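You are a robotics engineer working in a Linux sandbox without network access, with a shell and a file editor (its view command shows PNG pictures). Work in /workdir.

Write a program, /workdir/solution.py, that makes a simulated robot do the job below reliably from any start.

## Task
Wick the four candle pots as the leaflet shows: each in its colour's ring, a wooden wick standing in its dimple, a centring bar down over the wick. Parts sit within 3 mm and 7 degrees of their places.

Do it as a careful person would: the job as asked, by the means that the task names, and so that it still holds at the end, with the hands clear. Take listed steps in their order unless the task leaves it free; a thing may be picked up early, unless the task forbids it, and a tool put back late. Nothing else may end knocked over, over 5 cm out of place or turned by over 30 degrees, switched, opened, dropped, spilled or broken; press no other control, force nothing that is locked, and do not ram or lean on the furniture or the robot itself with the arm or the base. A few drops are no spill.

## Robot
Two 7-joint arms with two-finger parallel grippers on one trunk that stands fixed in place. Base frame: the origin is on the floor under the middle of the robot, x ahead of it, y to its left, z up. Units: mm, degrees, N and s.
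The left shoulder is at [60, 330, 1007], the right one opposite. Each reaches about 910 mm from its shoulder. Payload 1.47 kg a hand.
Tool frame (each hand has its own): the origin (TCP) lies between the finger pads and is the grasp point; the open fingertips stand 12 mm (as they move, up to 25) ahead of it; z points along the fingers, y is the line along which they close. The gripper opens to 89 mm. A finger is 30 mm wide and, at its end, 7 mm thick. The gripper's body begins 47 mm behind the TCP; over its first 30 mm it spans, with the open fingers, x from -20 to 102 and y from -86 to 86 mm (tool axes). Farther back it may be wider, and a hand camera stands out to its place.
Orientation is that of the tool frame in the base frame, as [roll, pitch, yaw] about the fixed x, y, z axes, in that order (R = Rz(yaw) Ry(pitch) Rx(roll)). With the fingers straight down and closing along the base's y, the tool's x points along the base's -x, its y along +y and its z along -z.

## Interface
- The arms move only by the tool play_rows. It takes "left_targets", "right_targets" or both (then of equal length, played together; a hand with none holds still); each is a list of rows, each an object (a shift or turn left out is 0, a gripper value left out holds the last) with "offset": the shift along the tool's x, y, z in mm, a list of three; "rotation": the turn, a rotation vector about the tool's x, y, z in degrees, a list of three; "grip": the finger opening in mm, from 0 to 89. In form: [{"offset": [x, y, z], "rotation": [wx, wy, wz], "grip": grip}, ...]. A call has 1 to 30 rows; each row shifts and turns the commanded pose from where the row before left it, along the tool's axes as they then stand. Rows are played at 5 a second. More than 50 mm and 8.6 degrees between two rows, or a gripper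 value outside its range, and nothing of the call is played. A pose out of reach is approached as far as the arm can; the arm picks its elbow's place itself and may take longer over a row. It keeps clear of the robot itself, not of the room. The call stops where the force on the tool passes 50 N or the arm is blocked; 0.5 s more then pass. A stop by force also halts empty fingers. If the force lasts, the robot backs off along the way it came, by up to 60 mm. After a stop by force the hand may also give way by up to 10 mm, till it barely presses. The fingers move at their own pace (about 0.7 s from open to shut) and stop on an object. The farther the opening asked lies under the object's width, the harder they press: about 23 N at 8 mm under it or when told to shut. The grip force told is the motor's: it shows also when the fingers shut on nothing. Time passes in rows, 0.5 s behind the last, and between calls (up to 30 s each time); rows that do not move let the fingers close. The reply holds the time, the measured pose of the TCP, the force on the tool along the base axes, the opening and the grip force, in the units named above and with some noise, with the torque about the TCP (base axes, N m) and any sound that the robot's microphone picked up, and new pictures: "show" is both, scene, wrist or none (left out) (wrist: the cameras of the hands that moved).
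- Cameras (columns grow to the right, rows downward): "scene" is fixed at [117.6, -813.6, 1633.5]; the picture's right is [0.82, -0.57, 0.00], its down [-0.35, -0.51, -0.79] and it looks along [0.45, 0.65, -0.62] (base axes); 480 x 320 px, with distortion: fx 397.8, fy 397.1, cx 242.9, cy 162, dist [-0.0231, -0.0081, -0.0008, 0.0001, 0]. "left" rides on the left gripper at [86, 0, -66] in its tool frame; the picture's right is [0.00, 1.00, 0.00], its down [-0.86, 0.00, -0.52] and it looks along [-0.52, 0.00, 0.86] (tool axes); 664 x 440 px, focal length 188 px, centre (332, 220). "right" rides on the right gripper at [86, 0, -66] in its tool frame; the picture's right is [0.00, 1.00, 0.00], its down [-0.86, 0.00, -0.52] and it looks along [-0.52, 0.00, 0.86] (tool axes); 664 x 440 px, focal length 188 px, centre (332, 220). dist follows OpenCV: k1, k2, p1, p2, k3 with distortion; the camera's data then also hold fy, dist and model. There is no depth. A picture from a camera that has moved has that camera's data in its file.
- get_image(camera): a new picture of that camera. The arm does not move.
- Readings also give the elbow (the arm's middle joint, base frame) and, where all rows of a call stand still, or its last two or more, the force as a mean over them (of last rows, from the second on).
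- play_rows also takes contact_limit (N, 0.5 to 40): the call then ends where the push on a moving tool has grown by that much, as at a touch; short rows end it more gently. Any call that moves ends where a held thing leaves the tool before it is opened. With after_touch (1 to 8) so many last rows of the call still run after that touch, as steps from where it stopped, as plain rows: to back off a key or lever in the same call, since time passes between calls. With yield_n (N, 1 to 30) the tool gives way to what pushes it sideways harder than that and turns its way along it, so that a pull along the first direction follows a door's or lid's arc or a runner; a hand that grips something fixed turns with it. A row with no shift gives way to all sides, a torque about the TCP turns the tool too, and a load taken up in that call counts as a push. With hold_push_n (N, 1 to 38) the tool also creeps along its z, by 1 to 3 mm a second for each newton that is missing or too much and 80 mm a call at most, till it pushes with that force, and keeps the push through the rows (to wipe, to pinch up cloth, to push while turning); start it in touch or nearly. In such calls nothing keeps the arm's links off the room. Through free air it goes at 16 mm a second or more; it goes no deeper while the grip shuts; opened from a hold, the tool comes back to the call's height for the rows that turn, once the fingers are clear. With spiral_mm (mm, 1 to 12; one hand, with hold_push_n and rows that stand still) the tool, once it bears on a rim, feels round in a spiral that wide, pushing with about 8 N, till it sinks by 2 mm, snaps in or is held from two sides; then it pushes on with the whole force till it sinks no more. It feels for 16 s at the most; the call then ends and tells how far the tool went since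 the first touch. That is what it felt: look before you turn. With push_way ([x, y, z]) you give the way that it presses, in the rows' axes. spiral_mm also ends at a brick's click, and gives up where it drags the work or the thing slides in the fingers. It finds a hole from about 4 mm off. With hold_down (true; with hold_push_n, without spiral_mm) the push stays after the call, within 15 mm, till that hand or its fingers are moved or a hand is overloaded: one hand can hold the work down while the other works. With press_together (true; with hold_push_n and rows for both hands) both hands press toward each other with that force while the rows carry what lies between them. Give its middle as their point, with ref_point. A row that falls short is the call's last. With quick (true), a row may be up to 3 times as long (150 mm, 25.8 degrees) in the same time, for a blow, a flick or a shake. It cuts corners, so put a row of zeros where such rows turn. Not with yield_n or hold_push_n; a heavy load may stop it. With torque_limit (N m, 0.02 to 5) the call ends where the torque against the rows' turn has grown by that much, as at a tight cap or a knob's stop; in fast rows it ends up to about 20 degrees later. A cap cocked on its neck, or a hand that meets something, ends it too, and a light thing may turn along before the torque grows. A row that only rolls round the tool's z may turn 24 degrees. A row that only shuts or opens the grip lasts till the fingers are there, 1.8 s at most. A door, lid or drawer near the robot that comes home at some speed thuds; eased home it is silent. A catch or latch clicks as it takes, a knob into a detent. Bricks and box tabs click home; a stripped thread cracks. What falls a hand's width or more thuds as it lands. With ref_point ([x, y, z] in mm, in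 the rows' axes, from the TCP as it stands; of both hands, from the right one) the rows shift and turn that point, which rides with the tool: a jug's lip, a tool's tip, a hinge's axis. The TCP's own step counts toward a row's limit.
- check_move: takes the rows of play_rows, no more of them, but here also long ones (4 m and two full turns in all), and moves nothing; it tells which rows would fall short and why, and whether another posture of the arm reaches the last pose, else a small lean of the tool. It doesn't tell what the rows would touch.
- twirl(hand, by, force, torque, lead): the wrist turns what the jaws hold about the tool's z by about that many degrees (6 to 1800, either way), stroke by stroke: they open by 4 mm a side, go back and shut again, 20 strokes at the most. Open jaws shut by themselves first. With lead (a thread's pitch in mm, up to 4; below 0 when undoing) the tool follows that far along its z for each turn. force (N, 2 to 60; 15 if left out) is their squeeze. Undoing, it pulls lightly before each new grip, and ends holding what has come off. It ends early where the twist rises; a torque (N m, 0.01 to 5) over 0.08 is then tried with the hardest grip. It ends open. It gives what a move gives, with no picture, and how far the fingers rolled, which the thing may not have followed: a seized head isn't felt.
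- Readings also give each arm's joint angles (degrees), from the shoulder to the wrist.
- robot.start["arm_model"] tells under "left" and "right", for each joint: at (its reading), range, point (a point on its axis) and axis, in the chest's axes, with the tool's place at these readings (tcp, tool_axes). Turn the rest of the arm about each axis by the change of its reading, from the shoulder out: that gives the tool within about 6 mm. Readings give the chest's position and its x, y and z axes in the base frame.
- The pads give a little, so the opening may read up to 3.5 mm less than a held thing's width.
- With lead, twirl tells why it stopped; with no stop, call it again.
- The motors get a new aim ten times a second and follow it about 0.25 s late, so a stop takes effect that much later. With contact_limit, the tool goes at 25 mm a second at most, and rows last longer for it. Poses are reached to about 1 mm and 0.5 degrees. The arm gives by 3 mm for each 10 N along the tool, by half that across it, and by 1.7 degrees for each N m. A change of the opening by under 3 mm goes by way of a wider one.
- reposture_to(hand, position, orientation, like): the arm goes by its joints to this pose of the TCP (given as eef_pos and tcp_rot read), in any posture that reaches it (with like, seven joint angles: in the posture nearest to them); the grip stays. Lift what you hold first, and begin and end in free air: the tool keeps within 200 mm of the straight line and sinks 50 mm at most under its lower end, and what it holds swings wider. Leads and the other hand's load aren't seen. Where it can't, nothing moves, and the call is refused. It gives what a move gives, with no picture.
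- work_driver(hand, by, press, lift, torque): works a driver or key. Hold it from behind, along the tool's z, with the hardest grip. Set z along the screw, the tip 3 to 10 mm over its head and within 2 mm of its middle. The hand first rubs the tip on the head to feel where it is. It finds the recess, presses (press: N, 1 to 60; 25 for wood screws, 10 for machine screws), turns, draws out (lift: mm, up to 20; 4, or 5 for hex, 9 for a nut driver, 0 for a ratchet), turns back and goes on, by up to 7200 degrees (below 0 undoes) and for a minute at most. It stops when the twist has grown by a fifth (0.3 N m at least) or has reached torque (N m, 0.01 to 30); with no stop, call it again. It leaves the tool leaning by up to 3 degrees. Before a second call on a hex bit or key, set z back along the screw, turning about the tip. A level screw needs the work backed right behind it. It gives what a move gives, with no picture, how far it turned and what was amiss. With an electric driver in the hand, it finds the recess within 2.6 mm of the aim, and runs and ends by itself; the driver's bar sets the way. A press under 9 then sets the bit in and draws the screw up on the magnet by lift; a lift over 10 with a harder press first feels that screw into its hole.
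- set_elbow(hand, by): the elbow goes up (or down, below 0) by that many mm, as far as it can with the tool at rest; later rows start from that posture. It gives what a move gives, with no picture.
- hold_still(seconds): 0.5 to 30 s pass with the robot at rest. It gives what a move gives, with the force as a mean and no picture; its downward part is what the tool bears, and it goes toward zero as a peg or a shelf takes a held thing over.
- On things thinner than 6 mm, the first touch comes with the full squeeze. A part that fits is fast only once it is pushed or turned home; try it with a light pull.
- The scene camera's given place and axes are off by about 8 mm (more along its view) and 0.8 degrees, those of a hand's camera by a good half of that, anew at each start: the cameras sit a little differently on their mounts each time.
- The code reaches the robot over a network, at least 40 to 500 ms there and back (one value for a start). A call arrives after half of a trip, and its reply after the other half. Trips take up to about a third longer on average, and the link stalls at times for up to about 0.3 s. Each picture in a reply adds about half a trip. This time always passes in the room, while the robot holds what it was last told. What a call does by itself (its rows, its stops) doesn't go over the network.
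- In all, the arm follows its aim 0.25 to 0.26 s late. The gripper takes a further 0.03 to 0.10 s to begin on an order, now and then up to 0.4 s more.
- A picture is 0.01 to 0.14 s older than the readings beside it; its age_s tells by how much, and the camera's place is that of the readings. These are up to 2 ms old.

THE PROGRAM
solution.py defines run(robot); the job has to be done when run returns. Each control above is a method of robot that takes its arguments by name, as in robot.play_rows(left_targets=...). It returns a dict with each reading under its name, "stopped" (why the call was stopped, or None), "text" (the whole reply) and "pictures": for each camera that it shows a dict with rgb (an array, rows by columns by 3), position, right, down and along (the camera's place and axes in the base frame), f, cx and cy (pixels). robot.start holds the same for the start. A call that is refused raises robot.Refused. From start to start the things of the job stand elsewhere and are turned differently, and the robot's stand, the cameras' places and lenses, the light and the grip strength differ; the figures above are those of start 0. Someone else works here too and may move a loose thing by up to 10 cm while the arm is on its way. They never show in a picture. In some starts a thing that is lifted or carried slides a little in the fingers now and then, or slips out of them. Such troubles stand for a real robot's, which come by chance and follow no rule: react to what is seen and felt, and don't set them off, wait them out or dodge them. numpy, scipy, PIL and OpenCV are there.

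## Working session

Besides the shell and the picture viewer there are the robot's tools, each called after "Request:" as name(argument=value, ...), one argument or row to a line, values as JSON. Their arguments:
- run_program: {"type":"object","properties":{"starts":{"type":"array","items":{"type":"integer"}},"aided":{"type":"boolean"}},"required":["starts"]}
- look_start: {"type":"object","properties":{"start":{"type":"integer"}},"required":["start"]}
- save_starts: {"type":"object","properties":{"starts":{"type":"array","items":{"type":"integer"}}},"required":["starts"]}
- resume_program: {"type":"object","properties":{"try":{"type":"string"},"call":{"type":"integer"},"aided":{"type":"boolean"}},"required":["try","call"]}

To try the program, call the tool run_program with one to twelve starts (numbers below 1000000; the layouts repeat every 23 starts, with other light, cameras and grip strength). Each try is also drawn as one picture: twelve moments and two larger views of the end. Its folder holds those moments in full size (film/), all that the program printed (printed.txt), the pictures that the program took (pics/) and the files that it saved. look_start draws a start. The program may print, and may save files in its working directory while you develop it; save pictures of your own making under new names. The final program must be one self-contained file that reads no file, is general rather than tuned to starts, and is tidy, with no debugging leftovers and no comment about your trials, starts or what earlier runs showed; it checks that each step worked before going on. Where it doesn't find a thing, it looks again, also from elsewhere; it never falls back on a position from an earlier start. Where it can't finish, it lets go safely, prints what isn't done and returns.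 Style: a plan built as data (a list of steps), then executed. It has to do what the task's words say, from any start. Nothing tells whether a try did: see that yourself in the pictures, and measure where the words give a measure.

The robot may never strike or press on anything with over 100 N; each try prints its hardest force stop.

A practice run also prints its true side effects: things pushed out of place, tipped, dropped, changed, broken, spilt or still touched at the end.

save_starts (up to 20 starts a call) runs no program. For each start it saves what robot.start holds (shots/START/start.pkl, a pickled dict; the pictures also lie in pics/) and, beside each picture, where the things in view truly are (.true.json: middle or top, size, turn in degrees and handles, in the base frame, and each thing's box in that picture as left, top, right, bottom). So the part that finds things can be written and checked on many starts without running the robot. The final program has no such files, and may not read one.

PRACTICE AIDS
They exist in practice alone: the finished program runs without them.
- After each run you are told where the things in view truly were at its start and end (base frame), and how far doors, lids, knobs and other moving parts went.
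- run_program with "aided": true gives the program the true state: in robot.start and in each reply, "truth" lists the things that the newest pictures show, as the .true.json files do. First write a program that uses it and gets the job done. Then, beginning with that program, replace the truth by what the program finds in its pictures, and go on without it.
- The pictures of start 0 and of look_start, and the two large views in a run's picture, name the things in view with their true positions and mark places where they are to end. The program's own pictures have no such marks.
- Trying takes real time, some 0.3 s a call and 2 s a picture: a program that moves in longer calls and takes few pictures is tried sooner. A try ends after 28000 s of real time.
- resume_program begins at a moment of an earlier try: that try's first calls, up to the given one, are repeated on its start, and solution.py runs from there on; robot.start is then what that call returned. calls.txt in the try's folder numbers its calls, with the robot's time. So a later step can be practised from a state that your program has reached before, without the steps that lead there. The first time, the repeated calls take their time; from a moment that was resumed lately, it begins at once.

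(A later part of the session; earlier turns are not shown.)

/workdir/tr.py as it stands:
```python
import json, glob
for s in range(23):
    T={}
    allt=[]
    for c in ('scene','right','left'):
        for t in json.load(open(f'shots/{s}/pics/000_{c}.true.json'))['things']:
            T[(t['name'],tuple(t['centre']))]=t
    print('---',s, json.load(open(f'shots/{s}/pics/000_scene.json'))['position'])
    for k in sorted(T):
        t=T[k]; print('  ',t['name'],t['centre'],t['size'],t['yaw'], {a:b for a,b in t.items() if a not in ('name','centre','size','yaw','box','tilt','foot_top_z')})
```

View /workdir/m.png

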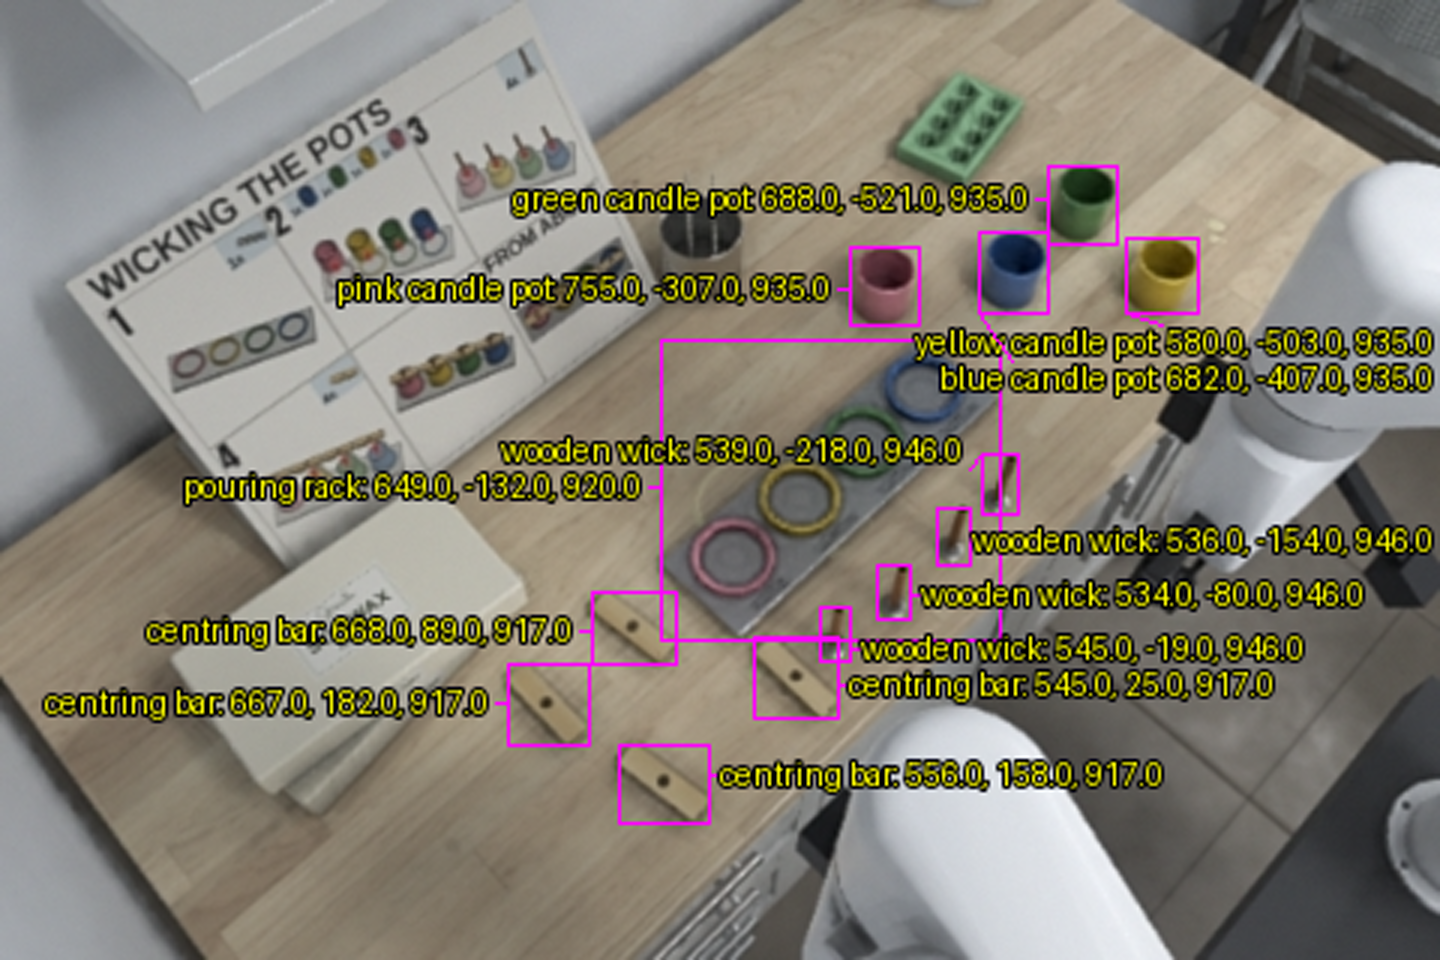

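View /workdir/m2.png

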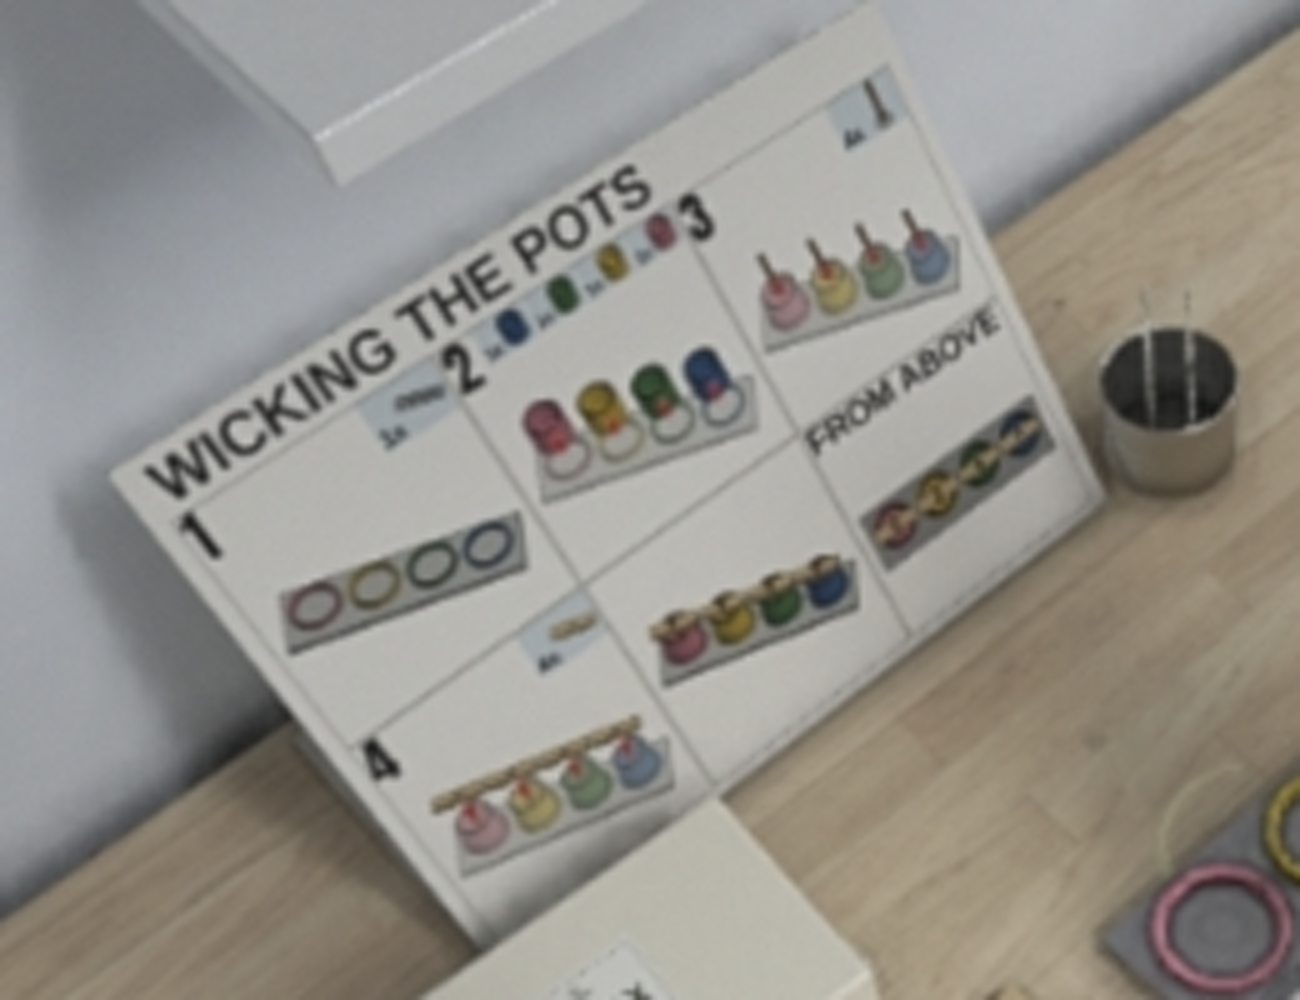

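```bash
cd /workdir; cat > ortho.py <<'E'
import pickle, json, numpy as np, cv2, sys
def proj(p,P):
    d=P-p['position']; z=d@p['along']; x=d@p['right']/z; y=d@p['down']/z
    if 'dist' in p:
        k1,k2,p1,p2,k3=p['dist']; r=x*x+y*y; g=1+k1*r+k2*r*r+k3*r**3
        x,y=x*g+2*p1*x*y+p2*(r+2*x*x),y*g+p1*(r+2*y*y)+2*p2*x*y
    return p['f']*x+p['cx'],p.get('fy',p['f'])*y+p['cy']
ims=[]
for s in [int(a) for a in sys.argv[1:]]:
    d=pickle.load(open(f'shots/{s}/start.pkl','rb')); p=d['pictures']['scene']
    xs=np.arange(1150,400,-2.0); ys=np.arange(450,-850,-2.0)
    X,Y=np.meshgrid(xs,ys,indexing='ij'); P=np.stack([X,Y,X*0+910],-1)
    u,v=proj(p,P)
    im=cv2.remap(p['rgb'][:,:,::-1].copy(),u.astype('f'),v.astype('f'),cv2.INTER_CUBIC)
    for x in range(500,1101,100):
        r=int((1150-x)/2); cv2.line(im,(0,r),(12,r),(0,0,255),1); cv2.putText(im,str(x),(14,r+4),0,0.35,(0,0,255),1)
        for y in range(-800,401,100):
            c=int((450-y)/2); cv2.circle(im,(c,r),1,(0,0,255),-1)
    for y in range(-800,401,200):
        c=int((450-y)/2); cv2.putText(im,str(y),(c-10,370),0,0.35,(0,0,255),1)
    ims.append(im)
cv2.imwrite('m.png',np.vstack([np.hstack(ims[i*2:i*2+2]) for i in range(len(ims)//2)]))
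E
python3 ortho.py 2 8 4 7 10 18; python3 tr.py | grep -E "rack|---" | paste - - | awk '{print $2,$8,$9,$10,$14}'
```

```text
0 [681.0, -144.0, 920.0] -76.0
1 [693.0, -153.0, 920.0] -101.0
2 [672.0, -162.0, 920.0] -87.0
3 [698.0, -140.0, 920.0] -85.0
4 [663.0, -158.0, 920.0] -85.0
5 [710.0, -152.0, 920.0] -78.0
6 [697.0, -151.0, 920.0] -76.0
7 [721.0, -154.0, 920.0] -63.0
8 [649.0, -132.0, 920.0] -90.0
9 [682.0, -174.0, 920.0] -86.0
10 [697.0, -167.0, 920.0] -106.0
11 [683.0, -143.0, 920.0] -84.0
12 [699.0, -164.0, 920.0] -76.0
13 [677.0, -158.0, 920.0] -84.0
14 [688.0, -143.0, 920.0] -81.0
15 [717.0, -147.0, 920.0] -85.0
16 [687.0, -156.0, 920.0] -102.0
17 [694.0, -171.0, 920.0] -104.0
18 [670.0, -128.0, 920.0] -86.0
19 [695.0, -153.0, 920.0] -96.0
20 [701.0, -179.0, 920.0] -84.0
21 [700.0, -158.0, 920.0] -111.0
22 [713.0, -167.0, 920.0] -98.0
```

View /workdir/m.png

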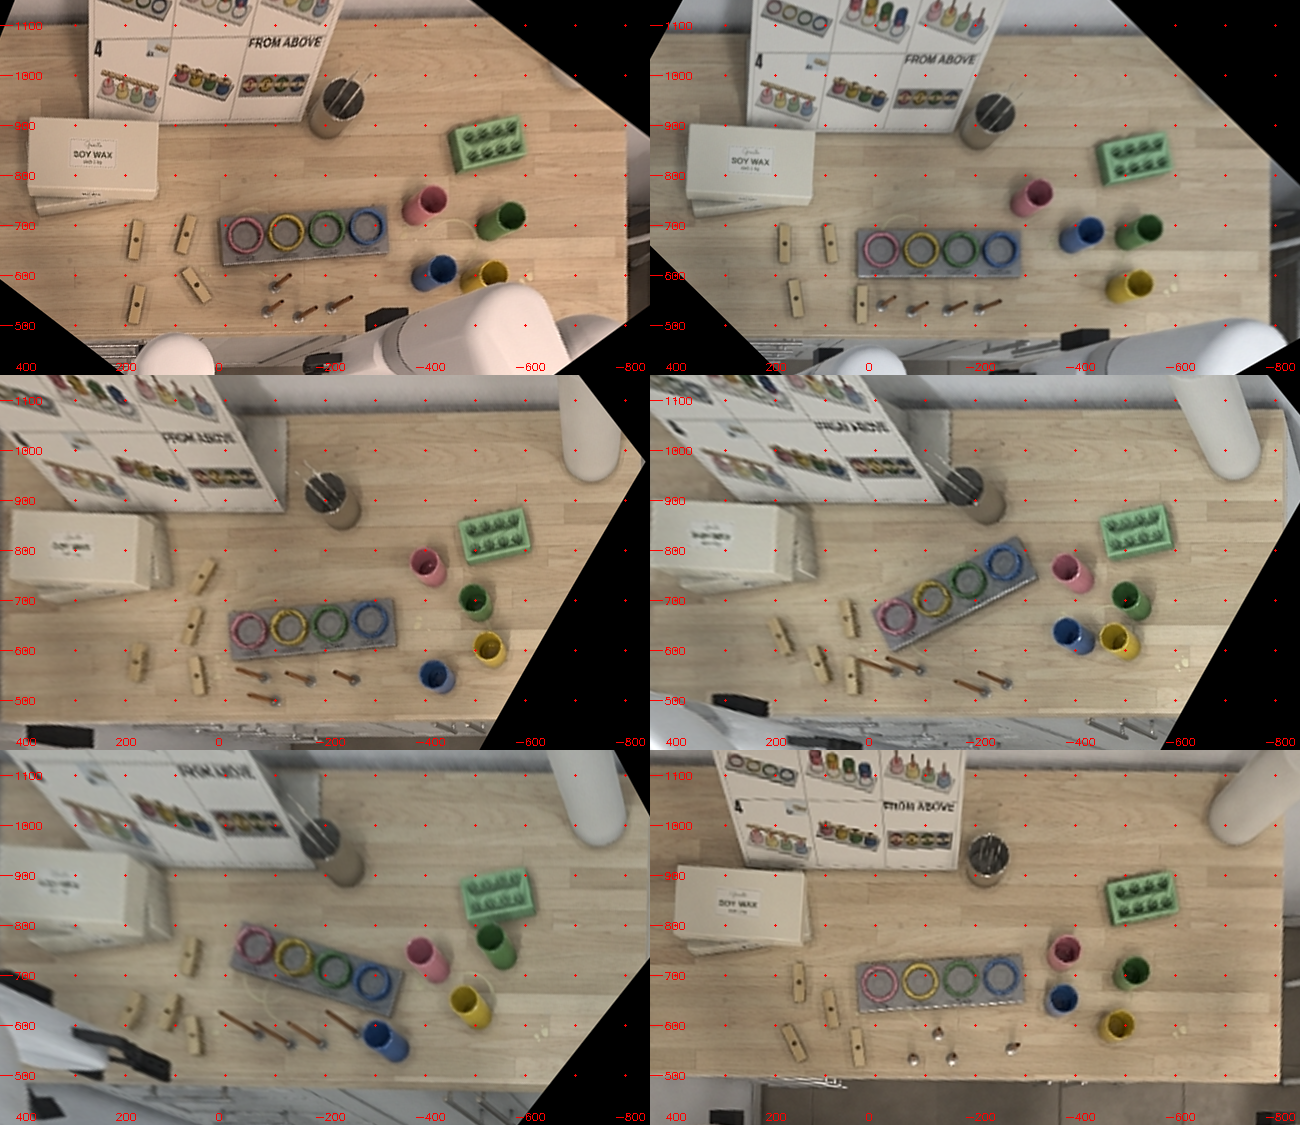

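```bash
mkdir -p /workdir/dev; cd /workdir; cat > dev/base.py <<'E'
import numpy as np, cv2, pickle
from scipy.spatial.transform import Rotation as Rot

def rotm(v): return Rot.from_rotvec(np.radians(v)).as_matrix()
def rotv(R): return np.degrees(Rot.from_matrix(R).as_rotvec())
def tool(heading, lean=0.0):
    """camera on the far side along heading; fingers lean that way"""
    return rotm([0,0,heading]) @ rotm([0,-lean,0]) @ np.diag([1.,-1,-1])

class Bot:
    def __init__(s, robot):
        s.r=robot; s.last=robot.start; s.log=[]
    def pose(s,h):
        return np.array(s.last[h+'_eef_pos'],float), Rot.from_euler('xyz',s.last[h+'_tcp_rot'],degrees=True).as_matrix()
    def go(s,h,p,R=None,grip=None,step=45,**kw):
        p0,R0=s.pose(h); p=np.array(p,float); R=R0 if R is None else R
        w=rotv(R0.T@R); n=int(max(1,np.ceil(np.linalg.norm(p-p0)/step),np.ceil(np.linalg.norm(w)/8)))
        rows=[]
        for i in range(n):
            Ri=R0@rotm(w*i/n)
            row={'offset':(Ri.T@(p-p0)/n).tolist(),'rotation':(w/n).tolist()}
            if grip is not None: row['grip']=grip
            rows.append(row)
        s.last=s.r.play_rows(**{h+'_targets':rows},**kw)
        q,Q=s.pose(h)
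        print('go',h,p.round(1),'err',(q-p).round(1),rotv(Q@R.T).round(2),'F',s.last[h+'_wrist_force'],'w',s.last[h+'_gripper_width'],s.last[h+'_finger_force'],s.last['stopped'],s.last[h+'_joint angles'])
        return s.last
    def repo(s,h,p,R,like=None):
        kw={} if like is None else {'like':like}
        s.last=s.r.reposture_to(hand=h,position=list(map(float,p)),orientation=Rot.from_matrix(R).as_euler('xyz',degrees=True).tolist(),**kw)
        print(s.last['text'])
    def snap(s,cam,name):
        r=s.r.get_image(camera=cam)
        pic=dict(r['pictures'][cam]); pic['reading']={k:v for k,v in s.last.items() if k not in('pictures',)}
        pic['truth']=r.get('truth')
        pickle.dump(pic,open(name+'.pkl','wb')); cv2.imwrite(name+'.png',pic['rgb'][:,:,::-1])
        return r
E
cat dev/base.py > solution.py; cat >> solution.py <<'E'
def run(robot):
    b=Bot(robot)
    print(robot.start['truth'])
    r=b.snap('right','a0'); print(r.keys()); print(r['text'])
    b.go('right',[600,-60,1150],tool(180,-35))
    b.go('right',[760,-60,1120],tool(180,-35))
    b.snap('right','leaf1')
    b.go('right',[800,-80,1060],tool(180,-25))
    b.snap('right','leaf2')
    b.go('right',[600,-200,1150],tool(180,0))
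    b.go('right',[600,-200,1150],tool(90,0))
    b.go('right',[600,-200,1150],tool(0,20))
    b.snap('right','over1')
    b.go('right',[620,-160,1050],tool(0,25))
    b.snap('right','over2')
    b.go('right',[660,-160,980],tool(0,25))
    b.snap('right','ring')
    b.go('right',[660,-160,1050],tool(0,25))
    b.go('right',[550,-227,1050],tool(0,25))
    b.go('right',[550,-227,970],tool(0,25))
    b.snap('right','wick')
    b.go('right',[550,-227,1050],tool(0,25))
    b.go('right',[620,-395,1050],tool(0,25))
    b.go('right',[600,-395,990],tool(0,25))
    b.snap('right','pot')
    b.go('right',[600,-395,1100],tool(0,25))
    b.go('left',[550,100,1150],tool(180,0))
    b.go('left',[550,100,1150],tool(90,0))
    b.go('left',[550,100,1100],tool(0,25))
    b.snap('left','bars')
    b.go('left',[680,82,950],tool(0,25))
    b.snap('left','bar')
    b.go('left',[680,82,1050],tool(0,25))
    b.snap('scene','sc')
E
```

```text
(no output)
```

Request:
run_program(
  starts=[0],
  aided=true,
)

```text
start 0: the program ran to its end; ended at 46 s after 31 calls; force stops 0; side effects: none; picture: runs/004_start0/film.png
truly, at the start (base frame, mm): pouring rack middle [681.0, -144.0, 920.0], turned -76.0 degrees; pink candle pot middle [739.0, -397.0, 935.0], turned -99.0 degrees; wooden wick middle [544.0, -17.0, 946.0], turned -84.0 degrees; centring bar middle [536.0, 27.0, 917.0], turned 1.0 degrees; yellow candle pot middle [614.0, -539.0, 935.0], turned -66.0 degrees; wooden wick middle [531.0, -89.0, 946.0], turned -90.0 degrees; centring bar middle [620.0, 169.0, 917.0], turned -3.0 degrees; green candle pot middle [704.0, -481.0, 935.0], turned -95.0 degrees; wooden wick middle [544.0, -169.0, 946.0], turned -122.0 degrees; centring bar middle [550.0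, 86.0, 917.0], turned -3.0 degrees; blue candle pot middle [620.0, -395.0, 935.0], turned -118.0 degrees; wooden wick middle [550.0, -227.0, 946.0], turned -75.0 degrees; centring bar middle [689.0, 82.0, 917.0], turned 32.0 degrees
truly, at the end (base frame, mm): pouring rack middle [681.0, -144.0, 920.0], turned -76.0 degrees; pink candle pot middle [739.0, -397.0, 935.0], turned -99.0 degrees; wooden wick middle [544.0, -17.0, 946.0], turned -84.0 degrees; centring bar middle [536.0, 27.0, 917.0], turned 1.0 degrees; yellow candle pot middle [614.0, -539.0, 935.0], turned -66.0 degrees; wooden wick middle [531.0, -89.0, 946.0], turned -90.0 degrees; centring bar middle [620.0, 169.0, 917.0], turned -3.0 degrees; green candle pot middle [704.0, -481.0, 935.0], turned -95.0 degrees; wooden wick middle [544.0, -168.0, 946.0], turned -123.0 degrees; centring bar middle [550.0, 86.0, 917.0], turned -3.0 degrees; blue candle pot middle [620.0, -395.0, 935.0], turned -118.0 degrees; wooden wick middle [550.0, -227.0, 946.0], turned -75.0 degrees; centring bar middle [689.0, 82.0, 917.0], turned 32.0 degrees; decoration mould middle [843.0, -524.0, 921.0], turned -78.0 degrees; soy wax slab middle [803.0, 256.0, 964.0], turned -93.0 degrees; soy wax slab middle [803.0, 256.0, 928.0], turned -82.0 degrees
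.3  0.3] F [0.6, 0.0, 0.7] w 88.5 0.2 None [17.8, 20.9, -6.3, 59.2, 2.3, 99.6, -168.0]
go right [ 600. -200. 1150.] err [ 0.2  0.1 -0.6] [-0.1  0.3  0.1] F [-0.2, -0.8, 0.1] w 88.5 0.0 None [23.7, 22.3, -15.5, 58.0, 5.9, 100.7, -79.7]
go right [ 600. -200. 1150.] err [-0.2 -1.2 -0.9] [-0.09  0.2   0.17] F [0.3, 0.1, 0.4] w 88.5 0.1 None [37.4, 0.7, -22.2, 92.7, -5.3, 67.6, 16.4]
go right [ 620. -160. 1050.] err [0.5 0.4 0.4] [-0.  -0.1 -0.4] F [0.8, 0.5, 0.0] w 88.5 0.0 None [38.5, 3.6, -19.7, 107.8, -9.7, 45.4, 24.9]
go right [ 660. -160.  980.] err [ 0.3  0.  -2.1] [-0.27  0.1   0.07] F [-0.1, -0.5, -0.6] w 88.5 0.1 None [35.3, 14.4, -19.1, 106.8, -4.8, 35.9, 20.9]
go right [ 660. -160. 1050.] err [-0.3  0.4  1.2] [ 0.09 -0.1   0.04] F [0.9, 0.2, 0.4] w 88.5 0.0 None [35.0, 11.1, -18.8, 98.9, -5.0, 46.6, 20.0]
go right [ 550. -227. 1050.] err [ 0.8 -1.   0. ] [ 0.09 -0.1   0.04] F [0.3, -0.4, 0.2] w 88.5 0.0 None [37.7, -14.2, -22.3, 125.6, -16.6, 44.2, 24.5]
go right [ 550. -227.  970.] err [ 2.3  2.  14.2] [ 1.62 -1.01  0.07] F [0.2, 0.2, 15.1] w 89.5 1.2 None [36.5, -10.4, -23.1, 134.0, -16.1, 30.7, 25.2]
go right [ 550. -227. 1050.] err [ -1.7   0.5 -12.6] [-1.55  0.99  0.09] F [-1.1, -0.1, -0.8] w 88.5 0.0 None [36.2, -13.1, -20.4, 126.2, -17.4, 44.3, 25.1]
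go right [ 620. -395. 1050.] err [0.  0.4 0.2] [-0.09  0.2  -0.04] F [0.0, -0.7, 0.0] w 88.5 0.1 None [29.6, -1.7, -36.7, 113.7, 2.8, 43.0, -8.8]
go right [ 600. -395.  990.] err [-0.6 -0.4 -1. ] [-0.  -0.4 -0. ] F [-0.2, 0.7, 1.0] w 88.5 0.2 None [28.9, -2.9, -36.2, 125.4, 3.0, 31.8, -9.8]
go right [ 600. -395. 1100.] err [ 0.4 -0.4  0.4] [-0.09  0.4  -0.04] F [-0.5, 0.2, -0.6] w 88.5 0.1 None [33.6, -7.7, -39.2, 110.2, -3.0, 51.2, -4.9]
go left [ 550.  100. 1150.] err [ 0.6 -0.6 -1.3] [ 0.1  0.2 -0.1] F [0.1, -0.5, -0.7] w 88.8 0.0 None [21.7, 17.7, 4.8, 64.2, -1.5, 98.4, -154.0]
go left [ 550.  100. 1150.] err [-1.9 -0.4  0.7] [-0.23 -0.29 35.7 ] F [0.0, 0.4, 0.7] w 88.8 0.1 None [-10.2, 66.2, 128.3, 59.4, -85.6, 133.7, -175.0]
go left [ 550.  100. 1100.] err [-1.1  0.8 49.1] [-27.72  14.08 123.24] F [0.3, 0.0, 0.0] w 88.8 0.1 None [-8.8, 68.3, 131.9, 59.7, -89.7, 135.9, -175.0]
go left [680.  82. 950.] err [-131.1   18.8  199.2] [-27.77  13.97 123.22] F [0.1, 0.2, -0.1] w 88.8 0.1 None [-8.8, 68.2, 131.8, 59.7, -89.7, 135.9, -175.0]
go left [ 680.   82. 1050.] err [-131.1   18.8   99.2] [-27.77  13.97 123.22] F [-0.3, -0.3, 0.5] w 88.8 0.0 None [-8.8, 68.2, 131.8, 59.7, -89.7, 135.9, -175.0]
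```

```bash
cd /workdir/runs/004_start0; ls . pics; head -c 3500 printed.txt; cat calls.txt | head -10; python3 -c "
import cv2,numpy as np
r=lambda n:cv2.imread(n+'.png')
cv2.imwrite('/workdir/m.png',np.vstack([np.hstack([r('leaf1'),r('leaf2')]),np.hstack([r('over1'),r('over2')]),np.hstack([r('ring'),r('wick')])]))"
```

```text
.:
a0.pkl
a0.png
bar.pkl
bar.png
bars.pkl
bars.png
calls.txt
film
film.png
leaf1.pkl
leaf1.png
leaf2.pkl
leaf2.png
over1.pkl
over1.png
over2.pkl
over2.png
pics
pot.pkl
pot.png
printed.txt
ring.pkl
ring.png
sc.pkl
sc.png
solution.py
wick.pkl
wick.png

pics:
000_left.json
000_left.png
000_right.json
000_right.png
000_scene.json
000_scene.png
001_right.json
001_right.png
004_right.json
004_right.png
007_right.json
007_right.png
012_right.json
012_right.png
015_right.json
015_right.png
017_right.json
017_right.png
022_right.json
022_right.png
027_right.json
027_right.png
033_left.json
033_left.png
036_left.json
036_left.png
038_scene.json
038_scene.png
[{'name': 'pouring rack', 'centre': [681.0, -144.0, 920.0], 'size': [330.0, 94.0, 21.0], 'yaw': -76.0, 'tilt': 0, 'foot_top_z': [910.0, 931.0]}, {'name': 'pink candle pot', 'centre': [739.0, -397.0, 935.0], 'size': [56.0, 56.0, 50.0], 'yaw': -99.0, 'tilt': 0, 'foot_top_z': [910.0, 960.0]}, {'name': 'wooden wick', 'centre': [544.0, -17.0, 946.0], 'size': [24.0, 24.0, 72.0], 'yaw': -84.0, 'tilt': 0, 'foot_top_z': [910.0, 982.0]}, {'name': 'centring bar', 'centre': [536.0, 27.0, 917.0], 'size': [74.0, 20.0, 14.0], 'yaw': 1.0, 'tilt': 0, 'foot_top_z': [910.0, 924.0]}, {'name': 'yellow candle pot', 'centre': [614.0, -539.0, 935.0], 'size': [56.0, 56.0, 50.0], 'yaw': -66.0, 'tilt': 0, 'foot_top_z': [910.0, 960.0]}, {'name': 'wooden wick', 'centre': [531.0, -89.0, 946.0], 'size': [24.0, 24.0, 72.0], 'yaw':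 -90.0, 'tilt': 0, 'foot_top_z': [910.0, 982.0]}, {'name': 'centring bar', 'centre': [620.0, 169.0, 917.0], 'size': [74.0, 20.0, 14.0], 'yaw': -3.0, 'tilt': 0, 'foot_top_z': [910.0, 924.0]}, {'name': 'green candle pot', 'centre': [704.0, -481.0, 935.0], 'size': [56.0, 56.0, 50.0], 'yaw': -95.0, 'tilt': 0, 'foot_top_z': [910.0, 960.0]}, {'name': 'wooden wick', 'centre': [544.0, -169.0, 946.0], 'size': [24.0, 24.0, 72.0], 'yaw': -122.0, 'tilt': 0, 'foot_top_z': [910.0, 982.0]}, {'name': 'centring bar', 'centre': [550.0, 86.0, 917.0], 'size': [74.0, 20.0, 14.0], 'yaw': -3.0, 'tilt': 0, 'foot_top_z': [910.0, 924.0]}, {'name': 'blue candle pot', 'centre': [620.0, -395.0, 935.0], 'size': [56.0, 56.0, 50.0], 'yaw': -118.0, 'tilt': 0, 'foot_top_z': [910.0, 960.0]}, {'name': 'wooden wick', 'centre': [550.0, -227.0, 946.0], 'size': [24.0, 24.0, 72.0], 'yaw': -75.0, 'tilt': 0, 'foot_top_z': [910.0, 982.0]}, {'name': 'centring bar', 'centre': [689.0, 82.0, 917.0], 'size': [74.0, 20.0, 14.0], 'yaw': 32.0, 'tilt': 0, 'foot_top_z': [910.0, 924.0]}]
dict_keys(['stopped', 'text', 'taken', 'truth', 'pictures'])
taken
go right [ 600.  -60. 1150.] err [ 0.3 -0.5  0.4] [-0.25  0.3  -0.07] F [-0.2, -0.3, 0.3] w 88.5 0.0 None [38.7, 2.5, -6.9, 96.4, -22.0, 52.8, -139.2]
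go right [ 760.  -60. 1120.] err [0.1 0.6 0.1] [ 0.16 -0.1  -0.09] F [0.7, -0.2, 0.7] w 88.5 0.1 None [28.5, 34.9, -6.6, 57.1, -11.8, 56.2, -151.9]
go right [ 800.  -80. 1060.] err [-10.4   5.4  15.4] [ 0.26 -2.7  -0.17] F [-0.2, -0.2, -0.8] w 88.5 0.0 None [23.1, 56.9, -4.1, 22.7, -6.5, 74.5, -157.9]
go right [ 600. -200. 1150.] err [-0.8 -0.1  1.4] [ 0.1 -0.3  0.3] F [0.6, 0.0, 0.7] w 88.5 0.2 None [17.8, 20.9, -6.3, 59.2, 2.3, 99.6, -168.0]
go right [ 600. -200. 1150.] err [ 0.2  0.1 -0.6] [-0.1  0.3  0.1] F [-0.2, -0.8, 0.1] w 88.5 0.0 None [23.7, 22.3, -15.5, 58.0, 5.9, 100.7, -79.7]
go right [ 600. -200. 1150.] err [-0.2 -1.2 -0.9] [-0.09  0.2   0.17] F [0.3, 0.1, 0.4] w 88.5 0.1 None [37.4, 0.7, -22.2, 92.7, -5.3, 67.6, 16.4]
go right [ 620. -160. 1050.] err [0.5 0.4 0.4] [-0.  -0.1 -0.4] F [0.8, 0.5, 0.0] w 88.5 0.0 None [38.5, 3.6, -19.7, 107.8, -9.7, 45.4, 24.9]
go right [ 660. -160.  980.] err [ 0.3  0.  -2.1] [-0.27  0.1   0.07] F [-0.1, -0.5, -0.6] w 88.5 0.1 None [35.3, 14.4, -19.1, 106.8, -4.8, 35.9, 20.9]
go right [ 660. -160. 1050.] err [-0.3  0.4  1.2] [ 0.09 -0.1   0.04] F [0.9, 0.2, 0.4] w 88.5 0.0 None [35.0, 11.1, -18.8, 98.9, -5.0, 46.6, 20.0]
go right [ 550. -227. 1050.] err [ 0.8 -1.   0. ] [ 0.09 -0.1   0.04] F [0.3, -0.4, 0.2] w 88.5 0.0 None [37.7, -14.2, -22.3, 125.6, -16.6, 44.2, 24.5]
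go right [ 550. -227.  970.] err [ 2.3  2.  14.2] [ 1.62 -1.01  0.07] F [0.2, 0.2, 151 0.2 s get_image
2 2.5 s play_rows
3 4.9 s play_rows
4 5.3 s get_image
5 7.0 s play_rows
6 7.4 s get_image
7 9.9 s play_rows
8 13.2 s play_rows
9 17.3 s play_rows
10 17.6 s get_image
```

View /workdir/m.png

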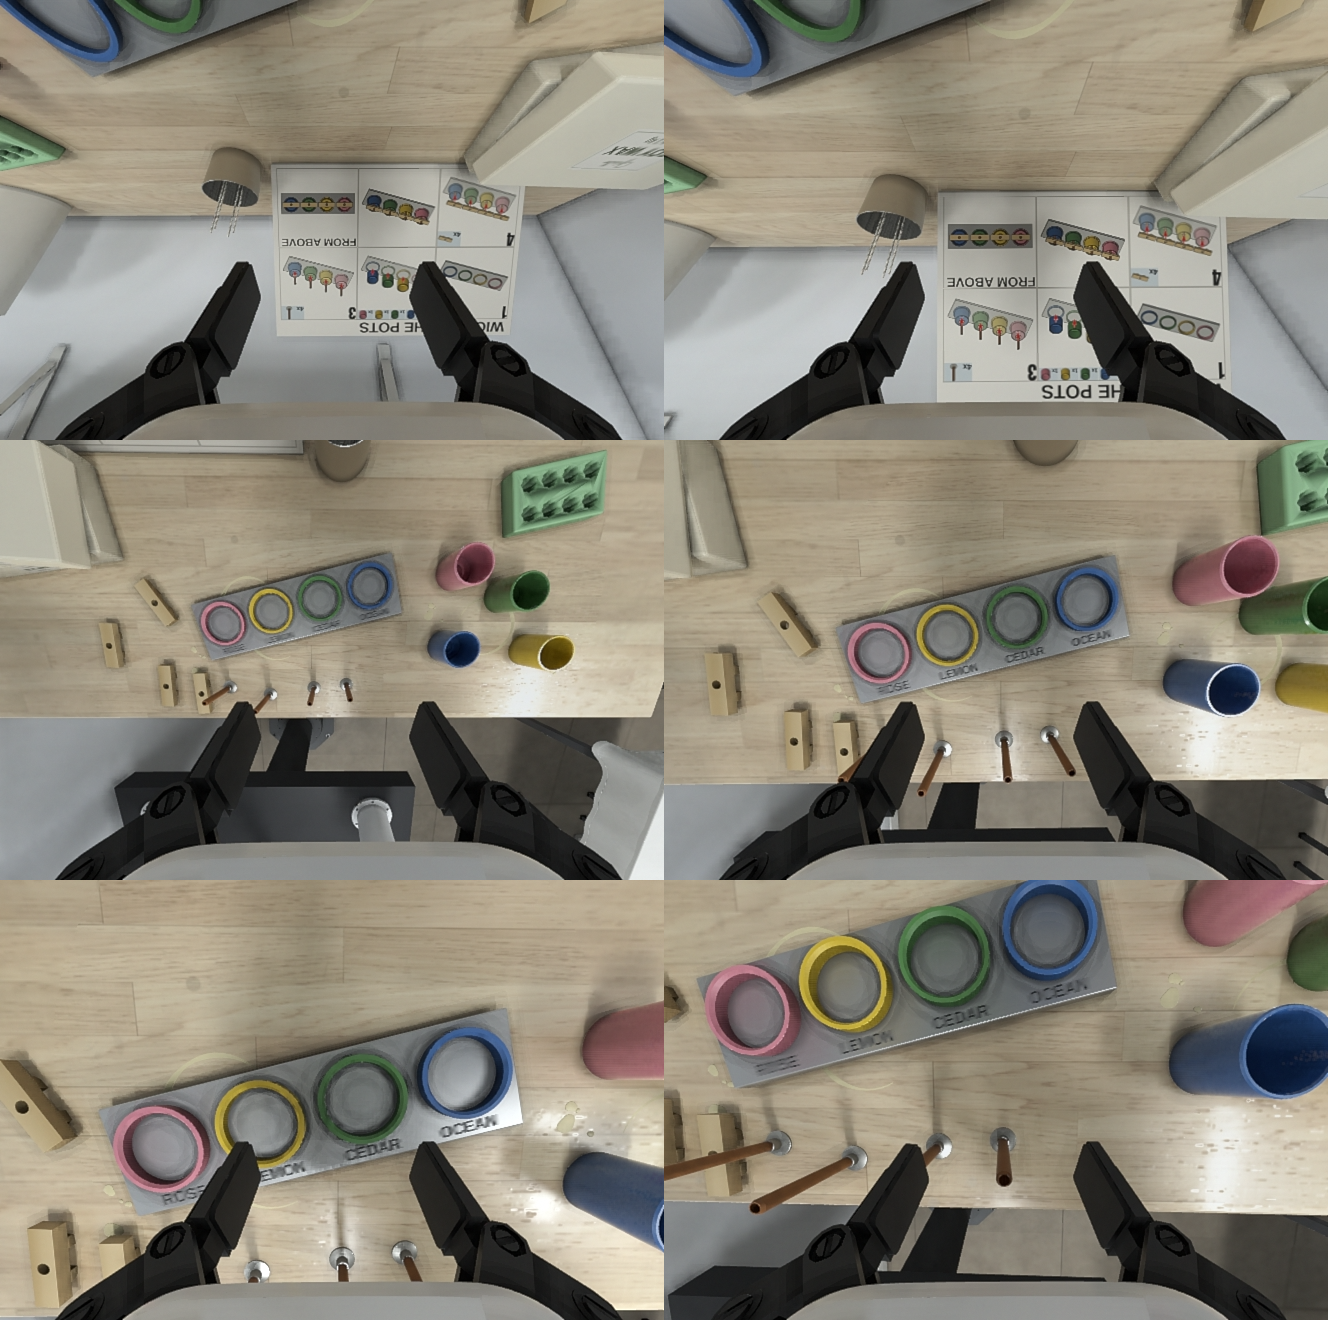

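View /workdir/runs/004_start0/film.png

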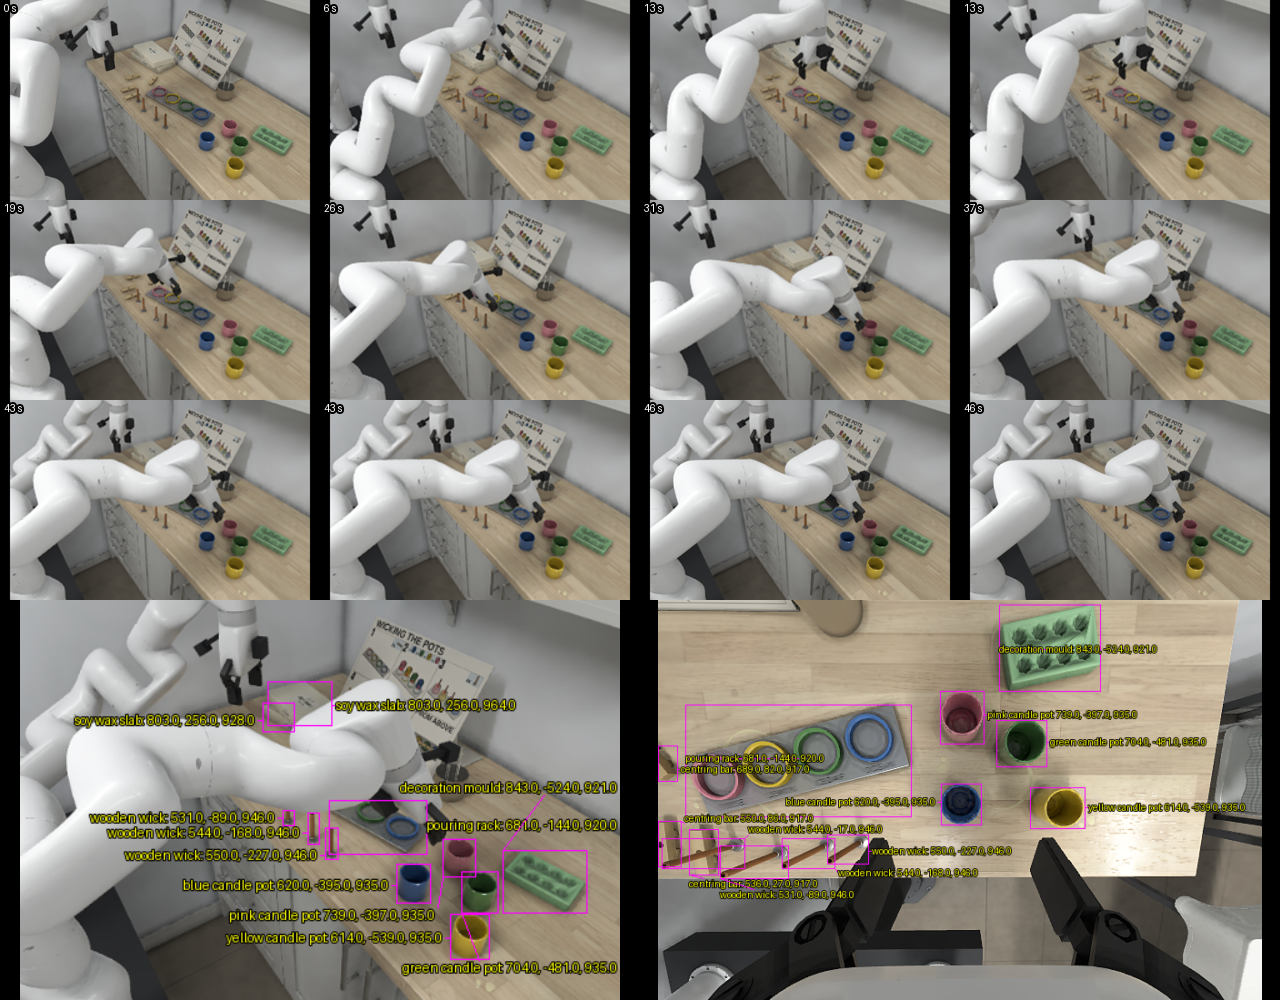

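```bash
cd /workdir/runs/004_start0; python3 -c "
import cv2,numpy as np
r=lambda n:cv2.imread(n+'.png')
z=lambda a,f:cv2.resize(a,None,fx=f,fy=f,interpolation=cv2.INTER_CUBIC)
a=z(r('leaf2')[185:405,265:575][::-1,::-1],4)
cv2.imwrite('/workdir/m.png',a)
cv2.imwrite('/workdir/m2.png',z(r('pot'),2))"
```

```text
(no output)
```

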